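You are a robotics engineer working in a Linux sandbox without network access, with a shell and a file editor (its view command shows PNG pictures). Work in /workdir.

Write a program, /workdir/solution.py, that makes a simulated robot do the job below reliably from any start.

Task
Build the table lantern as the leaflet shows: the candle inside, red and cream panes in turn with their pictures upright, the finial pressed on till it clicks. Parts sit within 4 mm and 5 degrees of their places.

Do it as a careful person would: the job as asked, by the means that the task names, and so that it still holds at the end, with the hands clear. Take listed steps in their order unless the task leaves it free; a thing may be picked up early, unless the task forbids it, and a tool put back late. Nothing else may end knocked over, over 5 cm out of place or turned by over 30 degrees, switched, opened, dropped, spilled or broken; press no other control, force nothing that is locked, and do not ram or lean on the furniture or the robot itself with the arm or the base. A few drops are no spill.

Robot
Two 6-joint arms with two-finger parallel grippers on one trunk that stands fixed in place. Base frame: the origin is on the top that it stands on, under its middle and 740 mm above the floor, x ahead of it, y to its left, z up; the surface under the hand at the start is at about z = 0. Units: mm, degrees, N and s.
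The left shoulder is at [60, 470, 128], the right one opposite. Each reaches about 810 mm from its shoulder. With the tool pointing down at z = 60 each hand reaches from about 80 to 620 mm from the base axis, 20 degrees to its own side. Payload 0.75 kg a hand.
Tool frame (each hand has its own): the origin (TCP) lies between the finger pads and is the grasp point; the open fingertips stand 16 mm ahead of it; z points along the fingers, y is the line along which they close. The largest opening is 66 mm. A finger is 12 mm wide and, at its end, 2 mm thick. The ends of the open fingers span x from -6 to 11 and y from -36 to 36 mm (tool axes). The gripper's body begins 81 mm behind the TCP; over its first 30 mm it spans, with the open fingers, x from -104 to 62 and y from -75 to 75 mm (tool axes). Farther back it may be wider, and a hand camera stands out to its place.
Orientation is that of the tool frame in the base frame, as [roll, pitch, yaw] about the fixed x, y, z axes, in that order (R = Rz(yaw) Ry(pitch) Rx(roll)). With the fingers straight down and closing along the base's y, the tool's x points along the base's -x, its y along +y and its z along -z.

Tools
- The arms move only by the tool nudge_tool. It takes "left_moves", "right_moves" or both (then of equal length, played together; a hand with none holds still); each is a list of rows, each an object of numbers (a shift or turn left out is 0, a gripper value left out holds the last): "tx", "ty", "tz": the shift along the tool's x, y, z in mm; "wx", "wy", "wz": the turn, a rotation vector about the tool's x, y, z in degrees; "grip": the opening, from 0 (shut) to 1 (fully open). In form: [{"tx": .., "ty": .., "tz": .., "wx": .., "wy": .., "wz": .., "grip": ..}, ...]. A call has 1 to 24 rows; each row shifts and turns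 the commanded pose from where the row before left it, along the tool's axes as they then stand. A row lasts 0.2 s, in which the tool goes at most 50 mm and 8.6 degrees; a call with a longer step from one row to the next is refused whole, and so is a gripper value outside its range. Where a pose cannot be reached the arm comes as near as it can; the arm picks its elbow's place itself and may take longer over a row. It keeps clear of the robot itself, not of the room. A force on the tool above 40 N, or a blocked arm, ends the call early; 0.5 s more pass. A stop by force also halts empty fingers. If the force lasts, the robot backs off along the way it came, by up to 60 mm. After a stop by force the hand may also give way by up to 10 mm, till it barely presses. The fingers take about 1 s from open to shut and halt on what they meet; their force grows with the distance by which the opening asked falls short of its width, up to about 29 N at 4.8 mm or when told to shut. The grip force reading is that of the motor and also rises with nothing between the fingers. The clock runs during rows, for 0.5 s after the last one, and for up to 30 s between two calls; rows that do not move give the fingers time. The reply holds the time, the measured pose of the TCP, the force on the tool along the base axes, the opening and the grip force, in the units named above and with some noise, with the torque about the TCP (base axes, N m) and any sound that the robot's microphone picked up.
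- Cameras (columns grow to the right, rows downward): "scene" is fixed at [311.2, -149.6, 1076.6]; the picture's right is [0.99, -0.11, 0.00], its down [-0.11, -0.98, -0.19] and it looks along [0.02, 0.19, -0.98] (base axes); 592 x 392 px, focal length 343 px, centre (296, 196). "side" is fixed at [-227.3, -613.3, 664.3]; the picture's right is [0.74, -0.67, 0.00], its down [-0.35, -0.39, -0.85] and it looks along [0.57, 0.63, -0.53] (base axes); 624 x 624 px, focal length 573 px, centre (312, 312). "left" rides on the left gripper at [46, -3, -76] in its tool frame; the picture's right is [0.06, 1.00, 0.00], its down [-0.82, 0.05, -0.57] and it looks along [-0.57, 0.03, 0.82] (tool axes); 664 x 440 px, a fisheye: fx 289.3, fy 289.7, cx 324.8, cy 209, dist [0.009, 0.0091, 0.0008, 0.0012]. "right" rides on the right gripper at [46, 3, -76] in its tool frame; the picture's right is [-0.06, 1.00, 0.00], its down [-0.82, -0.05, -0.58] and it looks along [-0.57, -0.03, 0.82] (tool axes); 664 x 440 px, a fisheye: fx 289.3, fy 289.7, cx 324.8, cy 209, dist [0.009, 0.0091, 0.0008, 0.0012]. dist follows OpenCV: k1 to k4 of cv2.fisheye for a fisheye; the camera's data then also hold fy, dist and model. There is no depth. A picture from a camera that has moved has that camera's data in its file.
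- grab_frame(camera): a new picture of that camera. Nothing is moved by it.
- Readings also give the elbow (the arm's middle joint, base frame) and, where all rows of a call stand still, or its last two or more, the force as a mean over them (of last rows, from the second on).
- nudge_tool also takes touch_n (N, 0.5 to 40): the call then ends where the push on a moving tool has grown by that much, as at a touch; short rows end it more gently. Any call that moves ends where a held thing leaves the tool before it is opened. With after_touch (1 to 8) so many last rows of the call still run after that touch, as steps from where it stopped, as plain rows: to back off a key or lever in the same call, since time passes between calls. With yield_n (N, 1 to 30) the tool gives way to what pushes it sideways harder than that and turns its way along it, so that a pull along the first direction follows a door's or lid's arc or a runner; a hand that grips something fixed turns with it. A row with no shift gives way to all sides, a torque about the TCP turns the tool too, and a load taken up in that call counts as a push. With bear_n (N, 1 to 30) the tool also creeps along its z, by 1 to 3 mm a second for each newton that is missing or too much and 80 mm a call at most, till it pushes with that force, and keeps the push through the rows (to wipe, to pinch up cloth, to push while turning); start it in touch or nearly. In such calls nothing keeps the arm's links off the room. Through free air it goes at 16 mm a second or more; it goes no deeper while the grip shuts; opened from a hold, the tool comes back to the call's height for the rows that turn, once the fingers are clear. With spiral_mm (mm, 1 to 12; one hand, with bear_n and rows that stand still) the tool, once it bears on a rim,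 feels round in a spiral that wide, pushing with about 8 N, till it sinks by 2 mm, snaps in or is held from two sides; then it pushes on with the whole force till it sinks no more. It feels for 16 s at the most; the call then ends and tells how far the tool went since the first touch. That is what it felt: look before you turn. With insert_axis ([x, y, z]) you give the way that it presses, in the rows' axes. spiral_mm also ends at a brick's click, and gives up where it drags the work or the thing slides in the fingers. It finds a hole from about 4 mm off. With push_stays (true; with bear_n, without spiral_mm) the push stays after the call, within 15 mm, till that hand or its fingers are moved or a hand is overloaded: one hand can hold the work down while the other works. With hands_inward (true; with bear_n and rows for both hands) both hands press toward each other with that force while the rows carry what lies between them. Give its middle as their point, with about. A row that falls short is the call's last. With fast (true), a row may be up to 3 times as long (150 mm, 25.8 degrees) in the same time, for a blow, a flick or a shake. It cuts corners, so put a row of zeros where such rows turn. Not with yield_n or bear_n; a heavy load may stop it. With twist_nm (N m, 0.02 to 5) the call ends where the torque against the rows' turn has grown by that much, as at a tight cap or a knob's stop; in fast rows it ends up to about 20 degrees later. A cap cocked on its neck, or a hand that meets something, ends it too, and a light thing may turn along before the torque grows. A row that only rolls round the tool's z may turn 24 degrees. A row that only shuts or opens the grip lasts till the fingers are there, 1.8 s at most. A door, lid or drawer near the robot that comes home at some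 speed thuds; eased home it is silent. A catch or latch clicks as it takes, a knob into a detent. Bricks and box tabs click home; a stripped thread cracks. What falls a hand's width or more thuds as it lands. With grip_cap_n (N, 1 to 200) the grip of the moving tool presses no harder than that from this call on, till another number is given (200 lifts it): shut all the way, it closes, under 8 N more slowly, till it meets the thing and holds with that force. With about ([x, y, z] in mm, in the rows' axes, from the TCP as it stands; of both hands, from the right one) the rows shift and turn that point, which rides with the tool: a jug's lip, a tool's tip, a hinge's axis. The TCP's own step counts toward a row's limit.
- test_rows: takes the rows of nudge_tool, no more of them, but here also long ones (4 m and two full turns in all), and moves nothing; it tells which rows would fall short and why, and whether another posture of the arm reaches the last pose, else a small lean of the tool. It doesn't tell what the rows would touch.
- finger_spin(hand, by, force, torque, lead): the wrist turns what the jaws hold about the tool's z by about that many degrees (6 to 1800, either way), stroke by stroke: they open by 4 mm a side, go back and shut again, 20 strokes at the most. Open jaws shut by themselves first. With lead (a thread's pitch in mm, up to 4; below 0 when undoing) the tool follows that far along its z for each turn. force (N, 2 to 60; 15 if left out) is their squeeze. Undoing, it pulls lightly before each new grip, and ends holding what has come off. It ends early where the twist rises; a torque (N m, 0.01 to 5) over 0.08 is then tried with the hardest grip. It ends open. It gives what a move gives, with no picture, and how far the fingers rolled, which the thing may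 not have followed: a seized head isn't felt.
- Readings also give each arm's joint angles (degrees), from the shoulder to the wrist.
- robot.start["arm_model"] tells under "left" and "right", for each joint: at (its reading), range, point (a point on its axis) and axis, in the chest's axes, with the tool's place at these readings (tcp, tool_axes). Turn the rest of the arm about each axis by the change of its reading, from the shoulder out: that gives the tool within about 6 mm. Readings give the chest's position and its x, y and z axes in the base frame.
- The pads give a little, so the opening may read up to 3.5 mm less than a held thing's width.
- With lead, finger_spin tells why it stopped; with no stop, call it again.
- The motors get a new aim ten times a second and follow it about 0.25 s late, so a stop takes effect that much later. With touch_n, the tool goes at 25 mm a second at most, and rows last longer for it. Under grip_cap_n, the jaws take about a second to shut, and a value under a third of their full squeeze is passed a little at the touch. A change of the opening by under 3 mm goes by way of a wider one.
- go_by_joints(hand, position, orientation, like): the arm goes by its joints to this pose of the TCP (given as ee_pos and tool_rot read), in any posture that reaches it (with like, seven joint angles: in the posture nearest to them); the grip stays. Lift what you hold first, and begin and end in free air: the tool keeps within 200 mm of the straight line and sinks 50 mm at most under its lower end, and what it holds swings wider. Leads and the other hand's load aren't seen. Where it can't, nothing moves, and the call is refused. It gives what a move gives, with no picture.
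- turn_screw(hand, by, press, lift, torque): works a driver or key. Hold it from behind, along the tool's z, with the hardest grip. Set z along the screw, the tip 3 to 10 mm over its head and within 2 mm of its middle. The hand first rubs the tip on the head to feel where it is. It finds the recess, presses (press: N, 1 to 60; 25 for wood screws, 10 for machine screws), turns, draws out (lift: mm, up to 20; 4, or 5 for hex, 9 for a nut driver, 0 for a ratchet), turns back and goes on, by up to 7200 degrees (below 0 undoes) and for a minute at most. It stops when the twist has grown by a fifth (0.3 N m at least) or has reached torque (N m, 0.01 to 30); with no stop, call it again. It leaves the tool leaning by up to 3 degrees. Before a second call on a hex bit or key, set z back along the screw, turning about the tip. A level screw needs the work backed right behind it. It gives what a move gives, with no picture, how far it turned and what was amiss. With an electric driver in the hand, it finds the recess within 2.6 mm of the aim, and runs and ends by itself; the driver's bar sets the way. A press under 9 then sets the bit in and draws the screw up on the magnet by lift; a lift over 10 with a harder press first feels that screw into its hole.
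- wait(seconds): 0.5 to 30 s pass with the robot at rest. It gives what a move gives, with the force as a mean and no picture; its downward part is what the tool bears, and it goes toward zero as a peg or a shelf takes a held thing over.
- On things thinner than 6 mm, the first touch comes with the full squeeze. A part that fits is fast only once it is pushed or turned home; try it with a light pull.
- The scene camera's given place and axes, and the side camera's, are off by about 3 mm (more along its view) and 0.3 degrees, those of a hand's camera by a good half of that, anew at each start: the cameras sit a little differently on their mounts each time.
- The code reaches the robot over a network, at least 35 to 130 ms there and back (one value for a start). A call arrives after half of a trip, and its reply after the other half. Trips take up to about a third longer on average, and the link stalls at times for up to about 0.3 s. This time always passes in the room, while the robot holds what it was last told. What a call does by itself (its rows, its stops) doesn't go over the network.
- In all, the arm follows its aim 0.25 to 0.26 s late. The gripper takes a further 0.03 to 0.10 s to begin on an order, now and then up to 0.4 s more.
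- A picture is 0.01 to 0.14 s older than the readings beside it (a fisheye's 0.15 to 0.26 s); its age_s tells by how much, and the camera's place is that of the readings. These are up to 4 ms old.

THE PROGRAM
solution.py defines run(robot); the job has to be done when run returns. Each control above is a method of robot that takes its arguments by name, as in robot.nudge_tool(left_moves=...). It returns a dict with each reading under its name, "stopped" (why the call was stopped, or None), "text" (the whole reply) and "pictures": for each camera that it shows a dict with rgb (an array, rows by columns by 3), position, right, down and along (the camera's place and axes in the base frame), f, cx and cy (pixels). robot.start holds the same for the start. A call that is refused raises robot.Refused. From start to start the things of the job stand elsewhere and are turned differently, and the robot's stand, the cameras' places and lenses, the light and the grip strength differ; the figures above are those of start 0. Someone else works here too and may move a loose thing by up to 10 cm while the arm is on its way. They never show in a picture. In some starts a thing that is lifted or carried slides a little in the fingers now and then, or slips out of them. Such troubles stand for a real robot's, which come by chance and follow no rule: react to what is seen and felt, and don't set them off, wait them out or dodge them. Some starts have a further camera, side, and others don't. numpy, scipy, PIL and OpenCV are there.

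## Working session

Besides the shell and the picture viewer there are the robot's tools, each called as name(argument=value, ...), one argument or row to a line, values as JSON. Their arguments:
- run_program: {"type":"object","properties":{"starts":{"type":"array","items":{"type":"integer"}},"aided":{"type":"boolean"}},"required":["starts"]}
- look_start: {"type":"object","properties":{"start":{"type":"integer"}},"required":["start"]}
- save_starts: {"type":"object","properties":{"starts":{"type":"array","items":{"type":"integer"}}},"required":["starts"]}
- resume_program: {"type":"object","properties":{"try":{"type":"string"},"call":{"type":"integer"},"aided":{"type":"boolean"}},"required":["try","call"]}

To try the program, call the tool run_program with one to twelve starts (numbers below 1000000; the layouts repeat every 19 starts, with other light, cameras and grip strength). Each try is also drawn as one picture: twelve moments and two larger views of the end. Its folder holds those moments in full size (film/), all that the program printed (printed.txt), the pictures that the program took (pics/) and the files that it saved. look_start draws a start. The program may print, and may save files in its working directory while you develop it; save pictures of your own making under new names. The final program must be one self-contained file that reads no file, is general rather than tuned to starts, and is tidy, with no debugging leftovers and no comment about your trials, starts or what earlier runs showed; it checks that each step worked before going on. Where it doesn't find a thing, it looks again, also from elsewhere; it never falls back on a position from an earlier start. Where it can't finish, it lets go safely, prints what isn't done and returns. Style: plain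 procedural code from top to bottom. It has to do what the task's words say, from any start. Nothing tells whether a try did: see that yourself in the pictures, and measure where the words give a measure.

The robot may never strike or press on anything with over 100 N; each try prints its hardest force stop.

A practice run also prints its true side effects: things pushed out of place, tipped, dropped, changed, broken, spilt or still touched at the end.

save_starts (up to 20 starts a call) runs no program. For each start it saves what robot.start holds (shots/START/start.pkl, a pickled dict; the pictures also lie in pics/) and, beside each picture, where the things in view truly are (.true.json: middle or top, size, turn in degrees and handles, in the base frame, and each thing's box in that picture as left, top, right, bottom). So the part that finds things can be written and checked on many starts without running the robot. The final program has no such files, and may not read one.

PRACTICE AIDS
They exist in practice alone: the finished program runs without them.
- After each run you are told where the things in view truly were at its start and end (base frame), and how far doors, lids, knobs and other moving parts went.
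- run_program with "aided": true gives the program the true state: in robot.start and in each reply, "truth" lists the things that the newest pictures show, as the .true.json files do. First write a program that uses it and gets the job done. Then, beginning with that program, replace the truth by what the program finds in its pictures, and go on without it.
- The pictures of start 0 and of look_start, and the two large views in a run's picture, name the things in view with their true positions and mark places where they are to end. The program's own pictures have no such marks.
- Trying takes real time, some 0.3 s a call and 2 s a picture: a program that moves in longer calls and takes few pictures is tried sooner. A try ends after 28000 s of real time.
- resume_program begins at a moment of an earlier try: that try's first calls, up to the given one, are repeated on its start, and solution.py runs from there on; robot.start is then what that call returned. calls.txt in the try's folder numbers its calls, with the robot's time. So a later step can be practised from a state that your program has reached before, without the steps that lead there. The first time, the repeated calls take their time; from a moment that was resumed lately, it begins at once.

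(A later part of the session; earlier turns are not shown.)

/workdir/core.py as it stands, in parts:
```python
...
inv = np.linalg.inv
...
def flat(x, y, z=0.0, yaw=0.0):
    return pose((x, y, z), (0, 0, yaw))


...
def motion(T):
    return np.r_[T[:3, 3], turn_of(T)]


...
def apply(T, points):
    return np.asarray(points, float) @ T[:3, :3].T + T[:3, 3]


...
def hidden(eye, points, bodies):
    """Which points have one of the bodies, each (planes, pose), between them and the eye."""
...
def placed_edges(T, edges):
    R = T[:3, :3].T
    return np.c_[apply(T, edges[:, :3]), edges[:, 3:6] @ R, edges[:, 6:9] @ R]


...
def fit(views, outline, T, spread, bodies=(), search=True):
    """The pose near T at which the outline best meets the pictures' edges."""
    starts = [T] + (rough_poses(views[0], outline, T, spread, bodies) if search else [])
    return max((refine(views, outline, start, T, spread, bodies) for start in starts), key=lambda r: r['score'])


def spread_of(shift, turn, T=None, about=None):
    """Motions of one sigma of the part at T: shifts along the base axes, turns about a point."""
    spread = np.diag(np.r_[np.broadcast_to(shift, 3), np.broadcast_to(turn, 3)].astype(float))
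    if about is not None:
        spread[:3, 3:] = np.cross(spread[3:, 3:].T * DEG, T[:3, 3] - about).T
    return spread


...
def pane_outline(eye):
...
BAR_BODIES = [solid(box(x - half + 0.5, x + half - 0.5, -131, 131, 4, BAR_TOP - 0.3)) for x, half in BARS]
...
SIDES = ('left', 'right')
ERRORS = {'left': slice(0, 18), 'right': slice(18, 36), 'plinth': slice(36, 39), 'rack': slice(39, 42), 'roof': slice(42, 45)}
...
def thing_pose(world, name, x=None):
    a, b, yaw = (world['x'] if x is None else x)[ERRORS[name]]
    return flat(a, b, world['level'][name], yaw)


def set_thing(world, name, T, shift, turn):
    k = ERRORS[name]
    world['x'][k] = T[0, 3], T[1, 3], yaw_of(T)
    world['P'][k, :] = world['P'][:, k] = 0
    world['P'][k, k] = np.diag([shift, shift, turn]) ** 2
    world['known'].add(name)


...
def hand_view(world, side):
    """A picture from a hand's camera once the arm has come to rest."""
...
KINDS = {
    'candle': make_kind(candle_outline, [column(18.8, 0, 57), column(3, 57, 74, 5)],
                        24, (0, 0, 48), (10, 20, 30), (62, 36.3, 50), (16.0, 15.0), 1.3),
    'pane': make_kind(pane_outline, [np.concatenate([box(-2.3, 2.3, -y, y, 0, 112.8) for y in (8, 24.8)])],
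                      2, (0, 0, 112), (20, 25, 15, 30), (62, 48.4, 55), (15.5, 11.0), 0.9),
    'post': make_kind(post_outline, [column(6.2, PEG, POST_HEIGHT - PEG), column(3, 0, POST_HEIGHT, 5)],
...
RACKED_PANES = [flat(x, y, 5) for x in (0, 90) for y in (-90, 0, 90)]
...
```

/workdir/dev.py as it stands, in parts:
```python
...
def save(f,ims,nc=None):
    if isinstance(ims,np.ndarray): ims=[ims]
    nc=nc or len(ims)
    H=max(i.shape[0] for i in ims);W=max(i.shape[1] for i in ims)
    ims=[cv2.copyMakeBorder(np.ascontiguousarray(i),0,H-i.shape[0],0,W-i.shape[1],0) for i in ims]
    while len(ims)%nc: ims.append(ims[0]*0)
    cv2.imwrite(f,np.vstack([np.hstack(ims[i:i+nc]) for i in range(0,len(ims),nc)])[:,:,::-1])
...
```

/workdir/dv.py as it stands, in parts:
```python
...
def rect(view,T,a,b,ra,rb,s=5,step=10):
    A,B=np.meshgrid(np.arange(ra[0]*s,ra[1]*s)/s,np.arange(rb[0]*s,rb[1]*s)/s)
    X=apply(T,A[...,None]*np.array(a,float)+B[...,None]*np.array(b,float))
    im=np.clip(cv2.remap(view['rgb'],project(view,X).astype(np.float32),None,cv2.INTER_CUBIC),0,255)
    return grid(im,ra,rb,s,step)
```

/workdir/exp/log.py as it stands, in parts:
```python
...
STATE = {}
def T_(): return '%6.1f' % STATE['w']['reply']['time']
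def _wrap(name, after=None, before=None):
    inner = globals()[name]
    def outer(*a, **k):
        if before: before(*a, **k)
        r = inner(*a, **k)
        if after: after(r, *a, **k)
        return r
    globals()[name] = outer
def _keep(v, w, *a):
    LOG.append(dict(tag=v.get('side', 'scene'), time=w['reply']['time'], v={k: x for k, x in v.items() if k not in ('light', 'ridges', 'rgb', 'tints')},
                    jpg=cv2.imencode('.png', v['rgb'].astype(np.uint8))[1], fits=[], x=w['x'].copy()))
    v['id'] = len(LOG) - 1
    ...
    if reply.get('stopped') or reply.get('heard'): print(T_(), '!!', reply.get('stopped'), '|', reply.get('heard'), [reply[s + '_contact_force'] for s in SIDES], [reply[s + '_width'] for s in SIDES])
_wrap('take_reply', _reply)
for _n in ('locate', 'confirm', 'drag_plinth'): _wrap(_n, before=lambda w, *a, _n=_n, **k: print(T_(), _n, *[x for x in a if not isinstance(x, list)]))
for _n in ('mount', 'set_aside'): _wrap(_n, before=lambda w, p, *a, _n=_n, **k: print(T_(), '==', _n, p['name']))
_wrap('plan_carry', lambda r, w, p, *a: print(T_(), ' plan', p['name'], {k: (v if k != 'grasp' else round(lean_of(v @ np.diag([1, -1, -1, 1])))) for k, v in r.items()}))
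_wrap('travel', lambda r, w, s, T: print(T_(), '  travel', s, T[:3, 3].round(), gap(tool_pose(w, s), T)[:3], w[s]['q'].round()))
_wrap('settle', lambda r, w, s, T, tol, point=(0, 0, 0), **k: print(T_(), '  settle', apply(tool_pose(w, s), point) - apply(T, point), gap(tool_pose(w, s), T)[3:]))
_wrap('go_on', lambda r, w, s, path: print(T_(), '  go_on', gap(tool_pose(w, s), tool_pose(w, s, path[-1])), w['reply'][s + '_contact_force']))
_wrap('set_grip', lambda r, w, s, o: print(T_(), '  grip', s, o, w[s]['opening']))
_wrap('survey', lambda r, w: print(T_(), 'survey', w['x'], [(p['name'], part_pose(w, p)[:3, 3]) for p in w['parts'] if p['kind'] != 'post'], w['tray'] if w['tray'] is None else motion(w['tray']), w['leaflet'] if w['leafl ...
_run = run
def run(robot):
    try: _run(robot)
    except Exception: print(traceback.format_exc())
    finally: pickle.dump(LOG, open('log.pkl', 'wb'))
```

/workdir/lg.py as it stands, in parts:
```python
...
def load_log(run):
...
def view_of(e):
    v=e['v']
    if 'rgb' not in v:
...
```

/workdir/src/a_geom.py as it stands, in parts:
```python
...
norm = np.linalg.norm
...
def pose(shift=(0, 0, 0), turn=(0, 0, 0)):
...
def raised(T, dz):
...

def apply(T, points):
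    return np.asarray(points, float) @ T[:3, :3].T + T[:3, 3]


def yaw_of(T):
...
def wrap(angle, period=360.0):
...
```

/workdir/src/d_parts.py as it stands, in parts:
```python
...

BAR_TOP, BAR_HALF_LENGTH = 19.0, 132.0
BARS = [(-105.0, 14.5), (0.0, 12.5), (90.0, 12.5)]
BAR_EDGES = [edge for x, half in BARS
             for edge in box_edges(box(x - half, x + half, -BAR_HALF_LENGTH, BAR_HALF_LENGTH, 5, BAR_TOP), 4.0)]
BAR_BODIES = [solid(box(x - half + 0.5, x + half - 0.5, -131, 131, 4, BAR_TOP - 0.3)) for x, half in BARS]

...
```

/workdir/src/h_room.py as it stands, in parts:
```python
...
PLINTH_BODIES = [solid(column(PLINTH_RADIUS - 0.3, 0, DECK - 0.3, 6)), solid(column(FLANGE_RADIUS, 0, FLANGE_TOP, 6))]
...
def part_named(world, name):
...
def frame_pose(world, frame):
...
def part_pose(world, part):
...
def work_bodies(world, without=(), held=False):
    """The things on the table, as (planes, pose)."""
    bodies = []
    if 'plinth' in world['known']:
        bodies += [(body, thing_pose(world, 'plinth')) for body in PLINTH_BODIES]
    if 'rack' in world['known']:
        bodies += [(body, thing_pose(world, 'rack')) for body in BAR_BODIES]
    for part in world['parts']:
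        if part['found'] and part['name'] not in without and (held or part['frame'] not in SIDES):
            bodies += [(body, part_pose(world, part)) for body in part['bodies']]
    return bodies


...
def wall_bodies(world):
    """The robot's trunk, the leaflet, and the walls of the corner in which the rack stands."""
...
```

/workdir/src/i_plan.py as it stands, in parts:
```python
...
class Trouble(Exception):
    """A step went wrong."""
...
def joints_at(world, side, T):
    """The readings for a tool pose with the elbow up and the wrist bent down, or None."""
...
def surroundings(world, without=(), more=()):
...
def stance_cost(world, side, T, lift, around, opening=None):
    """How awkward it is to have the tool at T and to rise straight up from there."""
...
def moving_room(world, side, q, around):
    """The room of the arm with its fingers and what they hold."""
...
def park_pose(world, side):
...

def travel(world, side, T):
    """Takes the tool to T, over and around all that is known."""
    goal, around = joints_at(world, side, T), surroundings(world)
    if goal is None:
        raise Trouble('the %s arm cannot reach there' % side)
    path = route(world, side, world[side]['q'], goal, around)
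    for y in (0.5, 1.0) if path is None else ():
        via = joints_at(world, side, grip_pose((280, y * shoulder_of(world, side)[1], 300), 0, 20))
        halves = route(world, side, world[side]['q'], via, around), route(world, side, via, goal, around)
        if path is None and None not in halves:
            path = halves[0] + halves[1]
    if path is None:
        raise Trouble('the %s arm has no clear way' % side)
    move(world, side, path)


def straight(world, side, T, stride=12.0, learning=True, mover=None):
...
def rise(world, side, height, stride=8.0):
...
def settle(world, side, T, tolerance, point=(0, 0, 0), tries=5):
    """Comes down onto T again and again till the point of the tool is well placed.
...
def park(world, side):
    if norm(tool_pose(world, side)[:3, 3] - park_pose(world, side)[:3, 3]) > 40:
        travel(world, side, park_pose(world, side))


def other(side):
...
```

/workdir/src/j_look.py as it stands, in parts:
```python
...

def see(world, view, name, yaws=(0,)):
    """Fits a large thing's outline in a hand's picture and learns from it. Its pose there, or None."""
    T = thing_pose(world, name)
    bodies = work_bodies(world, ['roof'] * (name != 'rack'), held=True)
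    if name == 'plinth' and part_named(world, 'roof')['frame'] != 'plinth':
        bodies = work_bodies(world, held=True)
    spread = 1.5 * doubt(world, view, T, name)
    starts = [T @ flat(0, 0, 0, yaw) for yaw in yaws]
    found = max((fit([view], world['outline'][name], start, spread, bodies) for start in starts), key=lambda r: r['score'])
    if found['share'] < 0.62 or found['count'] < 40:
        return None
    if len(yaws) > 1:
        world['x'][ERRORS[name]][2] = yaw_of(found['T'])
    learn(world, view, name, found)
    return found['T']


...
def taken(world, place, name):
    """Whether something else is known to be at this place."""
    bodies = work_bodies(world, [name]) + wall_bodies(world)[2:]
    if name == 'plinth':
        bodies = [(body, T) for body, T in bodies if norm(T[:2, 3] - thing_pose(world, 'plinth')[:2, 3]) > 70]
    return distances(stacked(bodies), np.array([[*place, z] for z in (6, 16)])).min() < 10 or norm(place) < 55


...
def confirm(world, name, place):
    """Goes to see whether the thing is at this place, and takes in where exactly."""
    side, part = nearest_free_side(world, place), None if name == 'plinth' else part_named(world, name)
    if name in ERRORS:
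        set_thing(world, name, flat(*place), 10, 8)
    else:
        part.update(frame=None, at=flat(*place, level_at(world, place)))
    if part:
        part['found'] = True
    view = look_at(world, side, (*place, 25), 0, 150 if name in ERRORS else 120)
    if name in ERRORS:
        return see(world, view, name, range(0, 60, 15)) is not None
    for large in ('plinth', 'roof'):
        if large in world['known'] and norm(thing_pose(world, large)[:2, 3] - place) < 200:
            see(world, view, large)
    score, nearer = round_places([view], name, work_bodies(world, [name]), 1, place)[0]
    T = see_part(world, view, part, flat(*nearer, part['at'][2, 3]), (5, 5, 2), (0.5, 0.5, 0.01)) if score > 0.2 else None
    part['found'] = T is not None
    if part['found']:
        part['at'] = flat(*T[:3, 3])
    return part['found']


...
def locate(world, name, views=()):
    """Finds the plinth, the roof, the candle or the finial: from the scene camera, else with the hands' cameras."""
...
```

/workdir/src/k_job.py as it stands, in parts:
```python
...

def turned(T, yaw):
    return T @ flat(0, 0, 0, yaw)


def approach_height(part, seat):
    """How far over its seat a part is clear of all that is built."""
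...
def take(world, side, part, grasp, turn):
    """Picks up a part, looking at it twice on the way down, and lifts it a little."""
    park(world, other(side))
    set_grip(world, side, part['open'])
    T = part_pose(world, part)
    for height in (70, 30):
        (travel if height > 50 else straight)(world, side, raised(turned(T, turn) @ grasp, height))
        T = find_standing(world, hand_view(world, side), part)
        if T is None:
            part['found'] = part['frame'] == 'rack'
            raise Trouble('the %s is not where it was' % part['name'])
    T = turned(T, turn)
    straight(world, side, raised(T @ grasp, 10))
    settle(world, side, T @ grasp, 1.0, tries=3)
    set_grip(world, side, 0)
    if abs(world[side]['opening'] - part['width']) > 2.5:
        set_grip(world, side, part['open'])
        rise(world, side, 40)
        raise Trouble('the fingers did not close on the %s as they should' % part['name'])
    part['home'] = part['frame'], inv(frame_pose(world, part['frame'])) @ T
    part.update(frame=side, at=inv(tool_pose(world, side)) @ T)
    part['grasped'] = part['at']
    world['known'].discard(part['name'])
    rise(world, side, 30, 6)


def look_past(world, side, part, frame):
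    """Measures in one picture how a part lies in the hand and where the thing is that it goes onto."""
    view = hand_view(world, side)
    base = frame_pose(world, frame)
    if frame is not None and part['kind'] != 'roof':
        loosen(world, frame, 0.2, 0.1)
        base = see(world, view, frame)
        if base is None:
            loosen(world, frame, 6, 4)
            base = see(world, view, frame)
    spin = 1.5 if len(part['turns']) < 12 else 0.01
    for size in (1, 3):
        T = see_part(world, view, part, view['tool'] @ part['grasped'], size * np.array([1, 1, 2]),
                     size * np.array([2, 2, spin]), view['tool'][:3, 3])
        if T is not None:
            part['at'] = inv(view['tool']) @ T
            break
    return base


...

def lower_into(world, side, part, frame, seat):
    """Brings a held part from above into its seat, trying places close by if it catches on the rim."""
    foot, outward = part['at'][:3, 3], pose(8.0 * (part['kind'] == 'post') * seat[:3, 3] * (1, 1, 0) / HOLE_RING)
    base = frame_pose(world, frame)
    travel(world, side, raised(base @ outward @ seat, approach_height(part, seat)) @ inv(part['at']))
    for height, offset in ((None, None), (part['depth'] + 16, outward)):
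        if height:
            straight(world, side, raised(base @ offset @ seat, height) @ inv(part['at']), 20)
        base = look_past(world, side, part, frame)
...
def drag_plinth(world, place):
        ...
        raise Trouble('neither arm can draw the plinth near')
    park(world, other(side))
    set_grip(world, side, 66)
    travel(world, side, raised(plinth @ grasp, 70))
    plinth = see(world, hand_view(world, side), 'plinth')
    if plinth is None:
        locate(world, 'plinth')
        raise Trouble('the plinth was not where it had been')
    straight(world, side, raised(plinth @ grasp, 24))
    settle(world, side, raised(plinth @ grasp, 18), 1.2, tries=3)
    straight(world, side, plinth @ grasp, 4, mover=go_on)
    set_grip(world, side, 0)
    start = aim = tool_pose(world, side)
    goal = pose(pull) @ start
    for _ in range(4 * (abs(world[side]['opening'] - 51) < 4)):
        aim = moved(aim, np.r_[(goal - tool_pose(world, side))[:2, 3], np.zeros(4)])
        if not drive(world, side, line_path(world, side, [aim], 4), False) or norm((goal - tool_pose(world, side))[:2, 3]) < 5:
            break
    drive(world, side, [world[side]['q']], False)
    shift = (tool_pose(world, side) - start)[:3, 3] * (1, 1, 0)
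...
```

View /workdir/v/a.png

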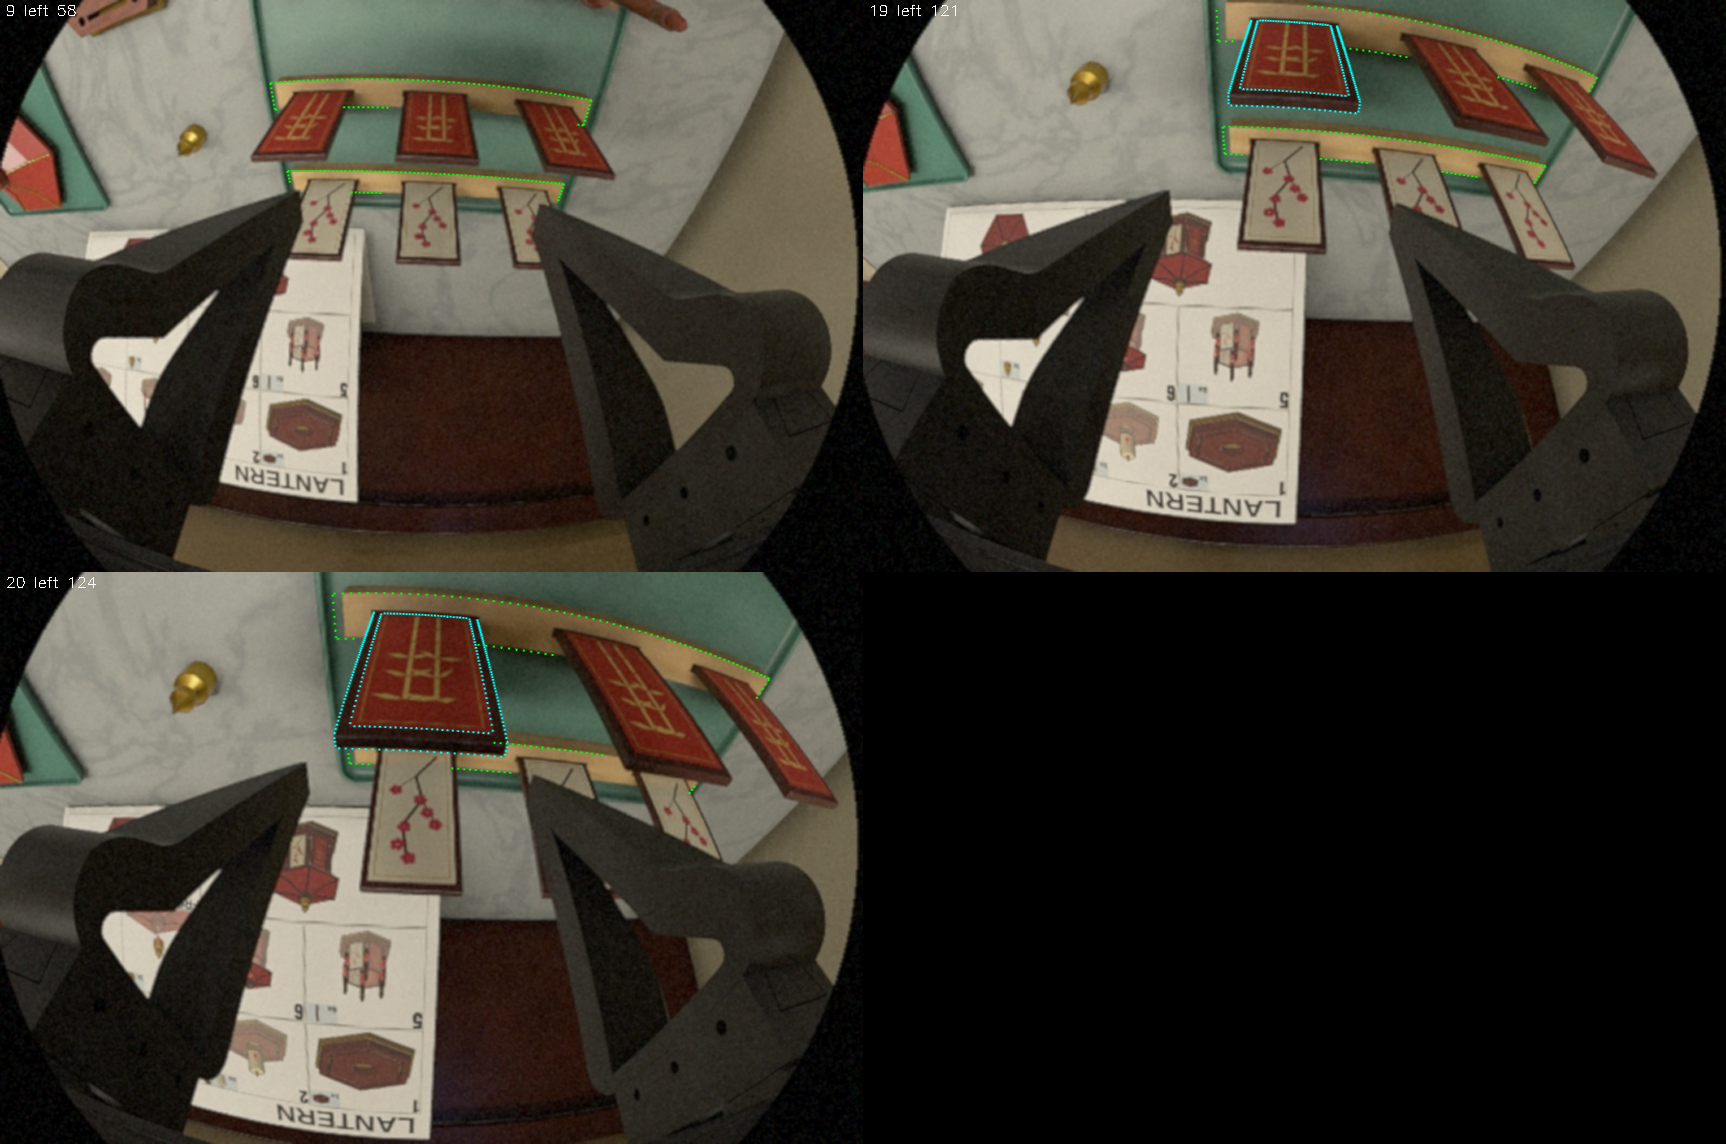

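```bash
cd /workdir && cat > t4.py <<'E'
from lg import *
def panes_outline(eye):
    bodies=[(b,at) for at in RACKED_PANES for b in KINDS['pane']['bodies']]+[(b,np.eye(4)) for b in BAR_BODIES]
    out=[]
    for k,at in enumerate(RACKED_PANES):
        e=placed_edges(at,pane_outline(apply(inv(at),eye)))
        out.append(e[~hidden(eye,e[:,:3],bodies[:k]+bodies[k+1:])])
    return np.concatenate(out)
ims=[]
for run in('012_start14','012_start0'):
    L=load_log(run)
    for i,e in enumerate(L):
        for f in e['fits']:
            if f['name']=='rack':
                v=dict(view_of(e),T=f['cam'],blocks=f['blocks'])
                r=fit([v],panes_outline,f['r']['T'],spread_of(4,1.5))
                print(run,i,r['share'],r['count'],motion(inv(f['r']['T'])@r['T']))
                if len(ims)<4 and i in (9,19,11,27):
                    for z in (19,):
                        ims.append(rect(v,r['T']@flat(0,0,z),(0,1,0),(1,0,0),(-150,150),(-20,110),3,10))
save('v/a.png',ims,2)
E
python3 t4.py
```

```text
012_start14 9 0.9438815276695246 1283 [ 0.36  2.17 -0.55  0.09 -0.58  0.02]
012_start14 19 0.9270752521334368 1289 [ 0.49  3.38 -0.84 -0.14 -0.8  -0.04]
012_start14 20 0.9169491525423729 1180 [ 0.05  2.81 -0.46 -0.1  -0.35  0.05]
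012_start0 11 0.9292168674698795 1328 [ 0.27  2.17 -0.51  0.1  -0.62 -0.01]
012_start0 27 0.8598425196850393 1270 [ 0.17  2.16 -0.11  0.19 -0.66  0.06]
012_start0 28 0.8549270072992701 1096 [ 0.11  2.04 -0.27  0.14 -0.37  0.18]
```

View /workdir/v/a.png

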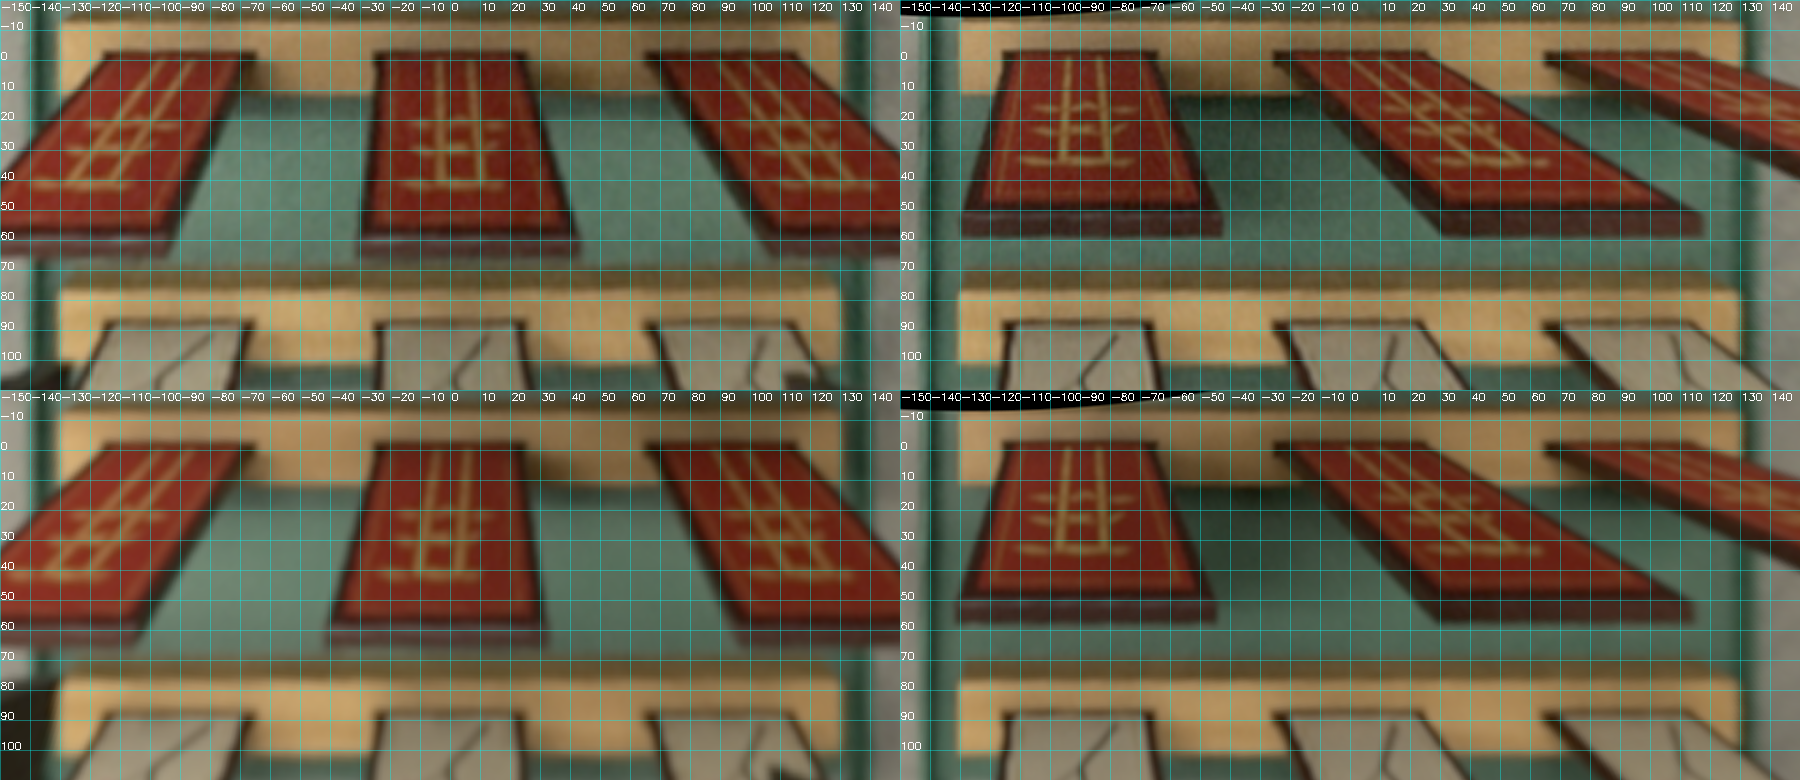

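```bash
cd /workdir && python3 - <<'E'
import re
def sub(f,a,b,n=1):
    s=open(f).read(); assert s.count(a)>=1,(f,a); open(f,'w').write(s.replace(a,b) if n==0 else s.replace(a,b,n))
sub('src/d_parts.py','19.0, 132.0','19.0, 130.0')
sub('src/d_parts.py','[(-105.0, 14.5), (0.0, 12.5), (90.0, 12.5)]','[(-105.0, 14.0), (0.0, 12.2), (90.0, 12.2)]')
sub('src/d_parts.py','-131, 131, 4','-129.5, 129.5, 4')
sub('src/h_room.py',"""    bodies = []
    if 'plinth' in world['known']:
        bodies += [(body, thing_pose(world, 'plinth')) for body in PLINTH_BODIES]
    if 'rack' in world['known']:
        bodies += [(body, thing_pose(world, 'rack')) for body in BAR_BODIES]
    for part in world['parts']:
        if part['found'] and part['name'] not in without and (held or part['frame'] not in SIDES):
""","""    bodies = []
    for name, pieces in (('plinth', PLINTH_BODIES), ('rack', BAR_BODIES)):
        if name in world['known'] and name not in without:
            bodies += [(body, thing_pose(world, name)) for body in pieces]
    for part in world['parts']:
        if part['found'] and part['name'] not in without and (held or part['frame'] not in SIDES):
""")
sub('src/j_look.py',"""    bodies = work_bodies(world, ['roof'] * (name != 'rack'), held=True)
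    if name == 'plinth' and part_named(world, 'roof')['frame'] != 'plinth':
        bodies = work_bodies(world, held=True)
""","""    bodies = work_bodies(world, [name] + ['roof'] * roofed(world), held=True)
""")
sub('src/j_look.py',"""def see(world, view""","""def roofed(world):
    return part_named(world, 'roof')['frame'] == 'plinth'


def see(world, view""")
sub('src/j_look.py',"""        world['x'][ERRORS[name]][2] = yaw_of(found['T'])
""","""        found['T'] = turned(found['T'], -60 * round(yaw_of(inv(T) @ found['T']) / 60))
        world['x'][ERRORS[name]][2] = yaw_of(found['T'])
""")
sub('src/j_look.py',"starts = [T @ flat(0, 0, 0, yaw) for yaw in yaws]","starts = [turned(T, yaw) for yaw in yaws]")
sub('src/j_look.py',"""    bodies = work_bodies(world, [name]) + wall_bodies(world)[2:]
    if name == 'plinth':
        bodies = [(body, T) for body, T in bodies if norm(T[:2, 3] - thing_pose(world, 'plinth')[:2, 3]) > 70]
""","""    own = [name] + [part['name'] for part in world['parts'] if part['frame'] == name]
    bodies = work_bodies(world, own) + wall_bodies(world)[2:]
""")
sub('src/j_look.py',"set_thing(world, name, flat(*place), 10, 8)","set_thing(world, name, flat(*place, 0, yaw_of(thing_pose(world, name))), 10, 8)")
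sub('src/j_look.py',"range(0, 60, 15)","(0, -15, 15, 30)")
sub('src/j_look.py',"    park(world, other(side))\n    travel","    travel")
sub('src/k_job.py','''def turned(T, yaw):
    return T @ flat(0, 0, 0, yaw)


''','')
sub('src/a_geom.py','''def apply(T''','''def turned(T, yaw):
    return T @ flat(0, 0, 0, yaw)


def apply(T''')
sub('src/k_job.py',"    park(world, other(side))\n","",0)
sub('src/i_plan.py','''def travel(world, side, T):
    """Takes the tool to T, over and around all that is known."""
''','''def travel(world, side, T):
    """Takes the tool to T, with the other arm out of the way."""
    park(world, other(side))
    go_round(world, side, T)


def go_round(world, side, T):
    """Takes the tool to T, over and around all that is known."""
''')
sub('src/i_plan.py',"        travel(world, side, park_pose(world, side))","        go_round(world, side, park_pose(world, side))")
sub('src/k_job.py',"""    base = frame_pose(world, frame)
    travel(world, side, raised(base @ outward @ seat, approach_height(part, seat)) @ inv(part['at']))
    for height, offset in ((None, None), (part['depth'] + 16, outward)):
        if height:
            straight(world, side, raised(base @ offset @ seat, height) @ inv(part['at']), 20)
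        base = look_past(world, side, part, frame)
        if base is None:
            return False
""","""    high = approach_height(part, seat)
    travel(world, side, stood_off(world, side, part, raised(frame_pose(world, frame) @ outward @ seat, high) @ inv(part['at'])))
    base = look_past(world, side, part, frame)
    if base is None:
        return False
    straight(world, side, raised(base @ outward @ seat, high) @ inv(part['at']), 25)
    straight(world, side, raised(base @ outward @ seat, part['depth'] + 16) @ inv(part['at']), 20)
    base = look_past(world, side, part, frame)
    if base is None:
        return False
""")
sub('src/k_job.py','''def lower_into(''','''def stood_off(world, side, part, T):
    """The tool's pose T drawn back, so that the camera sees the plinth from high above it."""
    ahead = -T[:3, 0] * (1, 1, 0) / norm(T[:2, 0])
    back = max(0, 60 - (thing_pose(world, 'plinth') - T)[:3, 3] @ ahead) * (part['kind'] in ('pane', 'post'))
    around = surroundings(world)
    for share in (1, 0.75, 0.5):
        there = pose(-share * back * ahead) @ T
        if stance_cost(world, side, there, 0, around) < np.inf and moving_room(world, side, joints_at(world, side, there), around) > 10:
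            return there
    return T


def lower_into(''')
sub('src/k_job.py',"""    straight(world, side, raised(plinth @ grasp, 24))
    settle(world, side, raised(plinth @ grasp, 18), 1.2, tries=3)
    straight(world, side, plinth @ grasp, 4, mover=go_on)
""","""    straight(world, side, raised(plinth @ grasp, 30))
    settle(world, side, raised(plinth @ grasp, 22), 1.2, tries=3)
    if see(world, hand_view(world, side), 'plinth') is None:
        rise(world, side, 50)
        locate(world, 'plinth')
        raise Trouble('the plinth was not where it had been')
    straight(world, side, plinth @ grasp, 4, mover=go_on)
""")
sub('exp/log.py',"_wrap('travel',","_wrap('go_round',")
sub('exp/log.py',"_wrap('take_reply', _reply)","""_wrap('take_reply', _reply)
TRUE = {}
def _truth(reply):
    th = reply.get('truth')
    th = th.get('things', []) if isinstance(th, dict) else th or []
    for t in th:
        if t['name'] in ('lantern plinth', 'lantern roof', 'battery candle', 'brass finial'):
            old = TRUE.get(t['name'])
            held = any(p['frame'] in SIDES and p['kind'] in t['name'] for p in STATE['w']['parts'])
            if old is not None and not held and (norm(np.subtract(old['centre'], t['centre'])) > 1.5 or abs(wrap(old['yaw'] - t['yaw'])) > 1.5):
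                print(T_(), 'TRUE move', t['name'], old['centre'], old['yaw'], '->', t['centre'], t['yaw'], t['tilt'])
            TRUE[t['name']] = t
    STATE['truth'] = th
def _where(w, part):
    th = STATE.get('truth') or []
    if 'lantern plinth' not in TRUE: return
    c = apply(part_pose(w, part), (0, 0, 0.5 * part['skin'][:, 2].max()))
    th = [t for t in th if part['kind'] in t['name']]
    if not th: return
    t = min(th, key=lambda t: norm(c - t['centre']))
    pl = TRUE['lantern plinth']; P = flat(*pl['centre'][:2], 0, pl['yaw'] + 60 * round(wrap(yaw_of(thing_pose(w, 'plinth')) - pl['yaw']) / 60))
    print('   TRUE', t['name'], 'off', apply(inv(P @ part['at']), t['centre'])[:2], 'foot', t['foot_top_z'][0], 'tilt', t['tilt'], 'yaw', round(wrap(t['yaw'] - yaw_of(P @ part['at']) + 90, 60), 1))
class _Robot:
    def __init__(s, r): s.r = r; s.start = r.start; s.Refused = r.Refused
    def __getattr__(s, n):
        def call(**k):
            reply = getattr(s.r, n)(**k)
            if n == 'grab_frame': _truth(reply)
            return reply
        return call""")
sub('exp/log.py',"try: _run(robot)","try: _run(_Robot(robot))")
sub('exp/log.py',"_wrap('plan_carry'","_wrap('mount', lambda r, w, p, s: _where(w, p))\n_wrap('plan_carry'")
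sub('exp/log.py',"fits=[], x=w['x'].copy()))","fits=[], x=w['x'].copy(), truth=STATE.get('truth')))")
sub('exp/log.py',"(v if k != 'grasp' else","(round(float(v), 2) if k not in ('grasp', 'side') else v if k == 'side' else")
E
python3 mk.py exp/log.py && python3 off.py 0 14 2
```

```text
0 fi0.3r10 drag[-102.   43.] ca0.0l10 pa0.3l20 pa0.4l20 pa0.3l20 pa0.4l20 pa0.5l20 pa0.0l20 po0.3l28 po0.2l20 po0.1l20 po0.2l20 po0.2l20 po0.3l20 ro0.0r10 fi0.2r10 cpu 6 sim 508
14 fi0.1l10 drag[0. 0.] ca0.0r10 pa0.3l20 pa0.3l20 pa0.2l20 pa0.1l20 pa0.2l20 pa0.1l20 po0.0l20 po0.1l20 po0.2l20 po0.2l20 po0.3l20 po0.4l20 ro0.0r10 fi0.0l10 cpu 6 sim 493
2 ASIDE ca0.5r30 fi2.3r20 drag[-61.  -2.] ca0.0l10 pa0.5l20 pa0.5l20 pa0.2l20 pa0.2l20 pa0.2l20 pa0.2l20 po0.3l20 po0.3l20 po0.2l20 po0.2l20 po0.3l20 po0.4l20 ro0.3r20 fi2.3r20 cpu 7 sim 539
```

run_program(
  starts=[14,0],
  aided=true,
)

```text
start 14: the program ran to its end; ended at 626 s after 445 calls; force stops 0; side effects: ln post6 is still touched; picture: runs/013_start14/film.png
truly, at the start (base frame, mm): lantern plinth middle [184.0, 33.0, 13.0], turned -25.0 degrees; battery candle middle [143.0, -148.0, 38.0], turned 14.0 degrees; lantern post middle [241.0, 422.0, 69.0], turned -90.0 degrees; red pane middle [346.0, 400.0, 62.0], turned -90.0 degrees; lantern post middle [241.0, 377.0, 69.0], turned -90.0 degrees; cream pane middle [436.0, 400.0, 62.0], turned -90.0 degrees; lantern post middle [241.0, 332.0, 69.0], turned -90.0 degrees; red pane middle [346.0, 310.0, 62.0], turned -90.0 degrees; lantern post middle [241.0, 287.0, 69.0], turned -90.0 degrees; cream pane middle [436.0, 310.0, 62.0], turned -90.0 degrees; lantern post middle [241.0, 242.0, 69.0], turned -90.0 degrees; red pane middle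 [346.0, 220.0, 62.0], turned -90.0 degrees; lantern post middle [241.0, 197.0, 69.0], turned -90.0 degrees; cream pane middle [436.0, 220.0, 62.0], turned -90.0 degrees; lantern roof middle [373.0, -230.0, 41.0], turned -90.0 degrees; brass finial middle [388.0, 76.0, 20.0], turned 88.0 degrees
truly, at the end (base frame, mm): lantern plinth middle [184.0, 33.0, 13.0], turned -25.0 degrees; battery candle middle [184.0, 33.0, 48.0], turned 19.0 degrees; lantern post middle [241.0, 422.0, 69.0], turned -90.0 degrees; red pane middle [152.0, 80.0, 67.0], turned -145.0 degrees; lantern post middle [241.0, 377.0, 69.0], turned -90.0 degrees; cream pane middle [209.0, 85.0, 67.0], turned 155.0 degrees; lantern post middle [241.0, 332.0, 69.0], turned -90.0 degrees; red pane middle [243.0, 38.0, 67.0], turned -85.0 degrees; lantern post middle [241.0, 287.0, 69.0], turned -90.0 degrees; cream pane middle [128.0, 29.0, 67.0], turned 95.0 degrees; lantern post middle [241.0, 242.0, 69.0], turned -90.0 degrees; red pane middle [159.0, -20.0, 67.0], turned 155.0 degrees; lantern post middle [256.0, 463.0, 222.0], turned -18.0 degrees; cream pane middle [218.0, -16.0, 67.0], turned -145.0 degrees; lantern roof middle [373.0, -230.0, 41.0], turned -90.0 degrees; brass finial middle [388.0, 76.0, 20.0], turned 88.0 degrees
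  -0.16  -0.06   0.02 -14.86]
     fit 83 plinth 0.22 141 [ 5.32 -3.25 -0.57 -0.15  0.04  6.53]
Trouble: the plinth was not where it had been.
 570.6 == mount post 1
 575.1   travel right [ 270. -470.  268.] [-1.89  1.62 -1.53] [ -2. -35. 115.   3.  91.   3.]
 578.5   travel left [140.  83. 275.] [-0.12 -0.91  2.27] [ 81. -10.  95.  -3.  66.  15.]
     fit 84 plinth 0.94 83 [ 0.02 -0.56 -0.02  0.    0.05 -0.13]
     fit 84 post 0.85 146 [-0.87  0.93  0.35  0.5  -0.08 -0.  ]
     fit 85 plinth 0.81 31 [-0.15 -0.07  0.2  -0.03 -0.03 -0.01]
     fit 85 plinth 0.80 30 [-0.1  -0.03  0.16 -0.03 -0.06 -0.05]
     fit 85 post 0.81 118 [-1.67  3.29  0.9   1.42  0.2  -0.  ]
 584.5 locate plinth
 591.1   travel left [270. 470. 268.] [ 1.26 -2.26  3.31] [ -0. -35. 113.   2.  87.   3.]
 591.1 confirm plinth [182.5  30. ]
 595.5   travel right [173.  -8. 170.] [ 1.1  -0.3  -1.96] [75. 13. 85.  2. 67.  4.]
     fit 87 plinth 0.90 108 [-2.76  3.48 -0.23 -0.09  0.05  0.03]
     fit 87 plinth 0.92 108 [-2.76  3.48 -0.23 -0.09  0.05 15.02]
     fit 87 plinth 0.92 106 [ -2.75   3.46  -0.21  -0.08   0.03 -14.98]
     fit 87 plinth 0.24 156 [14.84 -2.91 -0.34 -0.13 -0.01 11.3 ]
Trouble: the plinth was not where it had been.
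 596.5 == mount post 1
 601.0   travel right [ 270. -470.  268.] [-1.05  2.45 -0.07] [ -2. -35. 114.   4.  91.   3.]
 604.5   travel left [141.  83. 279.] [-1.19  5.71 -0.15] [80. -8. 92. -3. 72. 14.]
     fit 88 plinth 0.97 70 [-0.49 -1.13  0.25 -0.08  0.05 -0.01]
     fit 88 post 0.83 149 [-1.09  1.69 -0.78  0.91  0.06 -0.  ]
     fit 89 plinth 0.67 33 [ 0.28 -0.14 -0.01  0.   -0.04 -0.17]
     fit 89 plinth 0.67 33 [ 0.44  0.07 -0.03  0.01 -0.   -0.4 ]
     fit 89 post 0.50 105 [-0.05  7.77  1.63  3.69 -0.72 -0.  ]
     fit 89 post 0.61 104 [-1.89 10.48 10.23  4.63 -0.04 -0.  ]
 610.5 locate plinth
 616.5   travel left [270. 470. 268.] [ 0.92 -4.64  2.99] [  0. -35. 113.   2.  87.   3.]
 616.5 confirm plinth [182.5  27.5]
 620.8   travel right [173. -10. 170.] [-0.77 -0.13 -1.98] [75. 12. 86.  2. 66.  4.]
     fit 91 plinth 0.86 112 [-2.69  5.61 -0.32 -0.12  0.04 -0.  ]
     fit 91 plinth 0.86 113 [-2.68  5.62 -0.33 -0.13  0.04 15.  ]
     fit 91 plinth 0.70 108 [ -3.3    3.45   1.64   0.54  -0.18 -14.98]
     fit 91 plinth 0.30 135 [-1.89 -1.13  0.67  0.25 -0.04 -7.28]
Trouble: the plinth was not where it had been.
Not done: the plinth was not where it had been
 626.3   travel right [ 270. -470.  268.] [ 0.19  1.97 -0.28] [ -2. -35. 114.   4.  90.   3.]

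start 0: the program ran to its end; ended at 718 s after 481 calls; force stops 0; side effects: ln post6 is still touched; picture: runs/013_start0/film.png
truly, at the start (base frame, mm): lantern plinth middle [362.0, -28.0, 13.0], turned -86.0 degrees; battery candle middle [194.0, -83.0, 38.0], turned 151.0 degrees; lantern post middle [241.0, 372.0, 69.0], turned -90.0 degrees; red pane middle [346.0, 350.0, 62.0], turned -90.0 degrees; lantern post middle [241.0, 327.0, 69.0], turned -90.0 degrees; cream pane middle [436.0, 350.0, 62.0], turned -90.0 degrees; lantern post middle [241.0, 282.0, 69.0], turned -90.0 degrees; red pane middle [346.0, 260.0, 62.0], turned -90.0 degrees; lantern post middle [241.0, 237.0, 69.0], turned -90.0 degrees; cream pane middle [436.0, 260.0, 62.0], turned -90.0 degrees; lantern post middle [241.0, 192.0, 69.0], turned -90.0 degrees; red pane middle [346.0, 170.0, 62.0], turned -90.0 degrees; lantern post middle [241.0, 147.0, 69.0], turned -90.0 degrees; cream pane middle [436.0, 170.0, 62.0], turned -90.0 degrees; lantern roof middle [352.0, -305.0, 41.0], turned -93.0 degrees; brass finial middle [193.0, -185.0, 25.0], turned 65.0 degrees
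truly, at the end (base frame, mm): lantern plinth middle [250.0, 19.0, 13.0], turned -82.0 degrees; battery candle middle [250.0, 18.0, 48.0], turned 144.0 degrees; lantern post middle [241.0, 372.0, 69.0], turned -90.0 degrees; red pane middle [216.0, 63.0, 67.0], turned -142.0 degrees; lantern post middle [241.0, 327.0, 69.0], turned -90.0 degrees; cream pane middle [271.0, 72.0, 67.0], turned 158.0 degrees; lantern post middle [241.0, 282.0, 69.0], turned -90.0 degrees; red pane middle [309.0, 28.0, 67.0], turned -82.0 degrees; lantern post middle [241.0, 237.0, 69.0], turned -90.0 degrees; cream pane middle [194.0, 11.0, 67.0], turned -82.0 degrees; lantern post middle [241.0, 192.0, 69.0], turned -90.0 degrees; red pane middle [228.0, -36.0, 67.0], turned 158.0 degrees; lantern post middle [261.0, 468.0, 209.0], turned -57.0 degrees; cream pane middle [286.0, -25.0, 67.0], turned -142.0 degrees; lantern roof middle [352.0, -305.0, 41.0], turned -93.0 degrees; brass finial middle [193.0, -185.0, 25.0], turned 65.0 degrees
4 26.71  0.1   0.05  0.02 -4.31]
 676.5   travel right [ 100. -197.  251.] [-1.55  1.17  2.29] [ 81. -26. 112.   3.  78.  -2.]
 677.7 confirm plinth [287.5 352.5]
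 681.4   travel right [242. 189. 195.] [ 0.08 -0.17  0.56] [73. 41. 44.  3. 49. -1.]
     fit 98 plinth 0.16 167 [ 1.12 -1.29 -0.68 -0.11  0.    2.5 ]
     fit 98 plinth 0.20 178 [-8.79 -3.57 -0.67 -0.15  0.    9.16]
     fit 98 plinth 0.17 201 [ -9.78 -12.01   3.04   0.4   -0.25 -24.94]
     fit 98 plinth 0.12 91 [ 8.04  9.3  -0.18 -0.04  0.   -1.41]
 682.5 confirm plinth [217.5  -5. ]
 685.9   travel right [205. -42. 170.] [ 3.05  0.76 -6.03] [70. 10. 91.  3. 64. -2.]
     fit 99 plinth 0.43 101 [29.57 22.95  0.03 -0.03 -0.14  0.42]
     fit 99 plinth 0.19 129 [37.59 19.02  0.74  0.17 -0.16  6.32]
     fit 99 plinth 0.32 82 [ 24.34  25.25   0.04   0.08   0.03 -14.77]
     fit 99 plinth 0.18 182 [29.49 18.13  0.94  0.29 -0.15 -7.05]
 690.2   travel right [ 95. -53. 184.] [0.09 0.08 0.53] [ 84. -12. 123.   4.  22.  -2.]
 691.3 confirm plinth [470.  302.5]
 695.2   travel right [374. 121. 230.] [ 2.88 -2.53 -1.96] [61. 38. 43.  3. 54. -2.]
     fit 101 plinth 0.08 180 [-1.13  1.77  0.63  0.13  0.01 -1.07]
     fit 101 plinth 0.20 123 [-0.94 13.    0.78  0.13 -0.01 -4.24]
     fit 101 plinth 0.09 147 [ 2.    0.04  0.27  0.04 -0.02 -0.36]
     fit 101 plinth 0.17 135 [-1.39 13.45  0.59  0.09 -0.02 10.71]
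 696.4 confirm plinth [372.5 215. ]
 699.2   travel right [328. 119. 131.] [-1.08  0.16 -9.04] [65. 34. 71.  3. 30. -2.]
     fit 102 plinth 0.29 105 [25.94 23.09  0.32  0.05  0.02 -8.02]
     fit 102 plinth 0.25 278 [ 10.91 -32.43   0.78   0.01   0.     5.05]
     fit 102 plinth 0.15 237 [ 24.47 -18.53  -1.03  -0.18   0.17 -14.35]
     fit 102 plinth 0.12 187 [-0.72  0.57 -0.42 -0.05  0.08 -1.61]
 705.4   travel right [  60. -357.  251.] [-0.64 -3.32  4.05] [ 87. -60. 128.   4.  94.  -3.]
 706.5 confirm plinth [275. 375.]
 711.0   travel right [224. 176. 230.] [ 2.15 -1.59 -1.67] [74. 37. 45.  3. 52. -2.]
     fit 104 plinth 0.16 191 [ 0.08 -1.78  0.95  0.12 -0.09  2.66]
     fit 104 plinth 0.25 244 [  7.8  -18.69  -0.39  -0.02   0.05   4.64]
     fit 104 plinth 0.13 163 [-1.35 -1.27 -0.06  0.04  0.17  1.65]
     fit 104 plinth 0.20 152 [19.31  6.02  0.86  0.14 -0.12 -0.01]
 712.1 confirm plinth [292.5 495. ]
Trouble: the right hand cannot get a view there.
Not done: the right hand cannot get a view there
 718.3   travel right [ 270. -470.  268.] [ 0.49 -2.06 -1.03] [ -3. -34. 114.   5.  89.  -3.]
```

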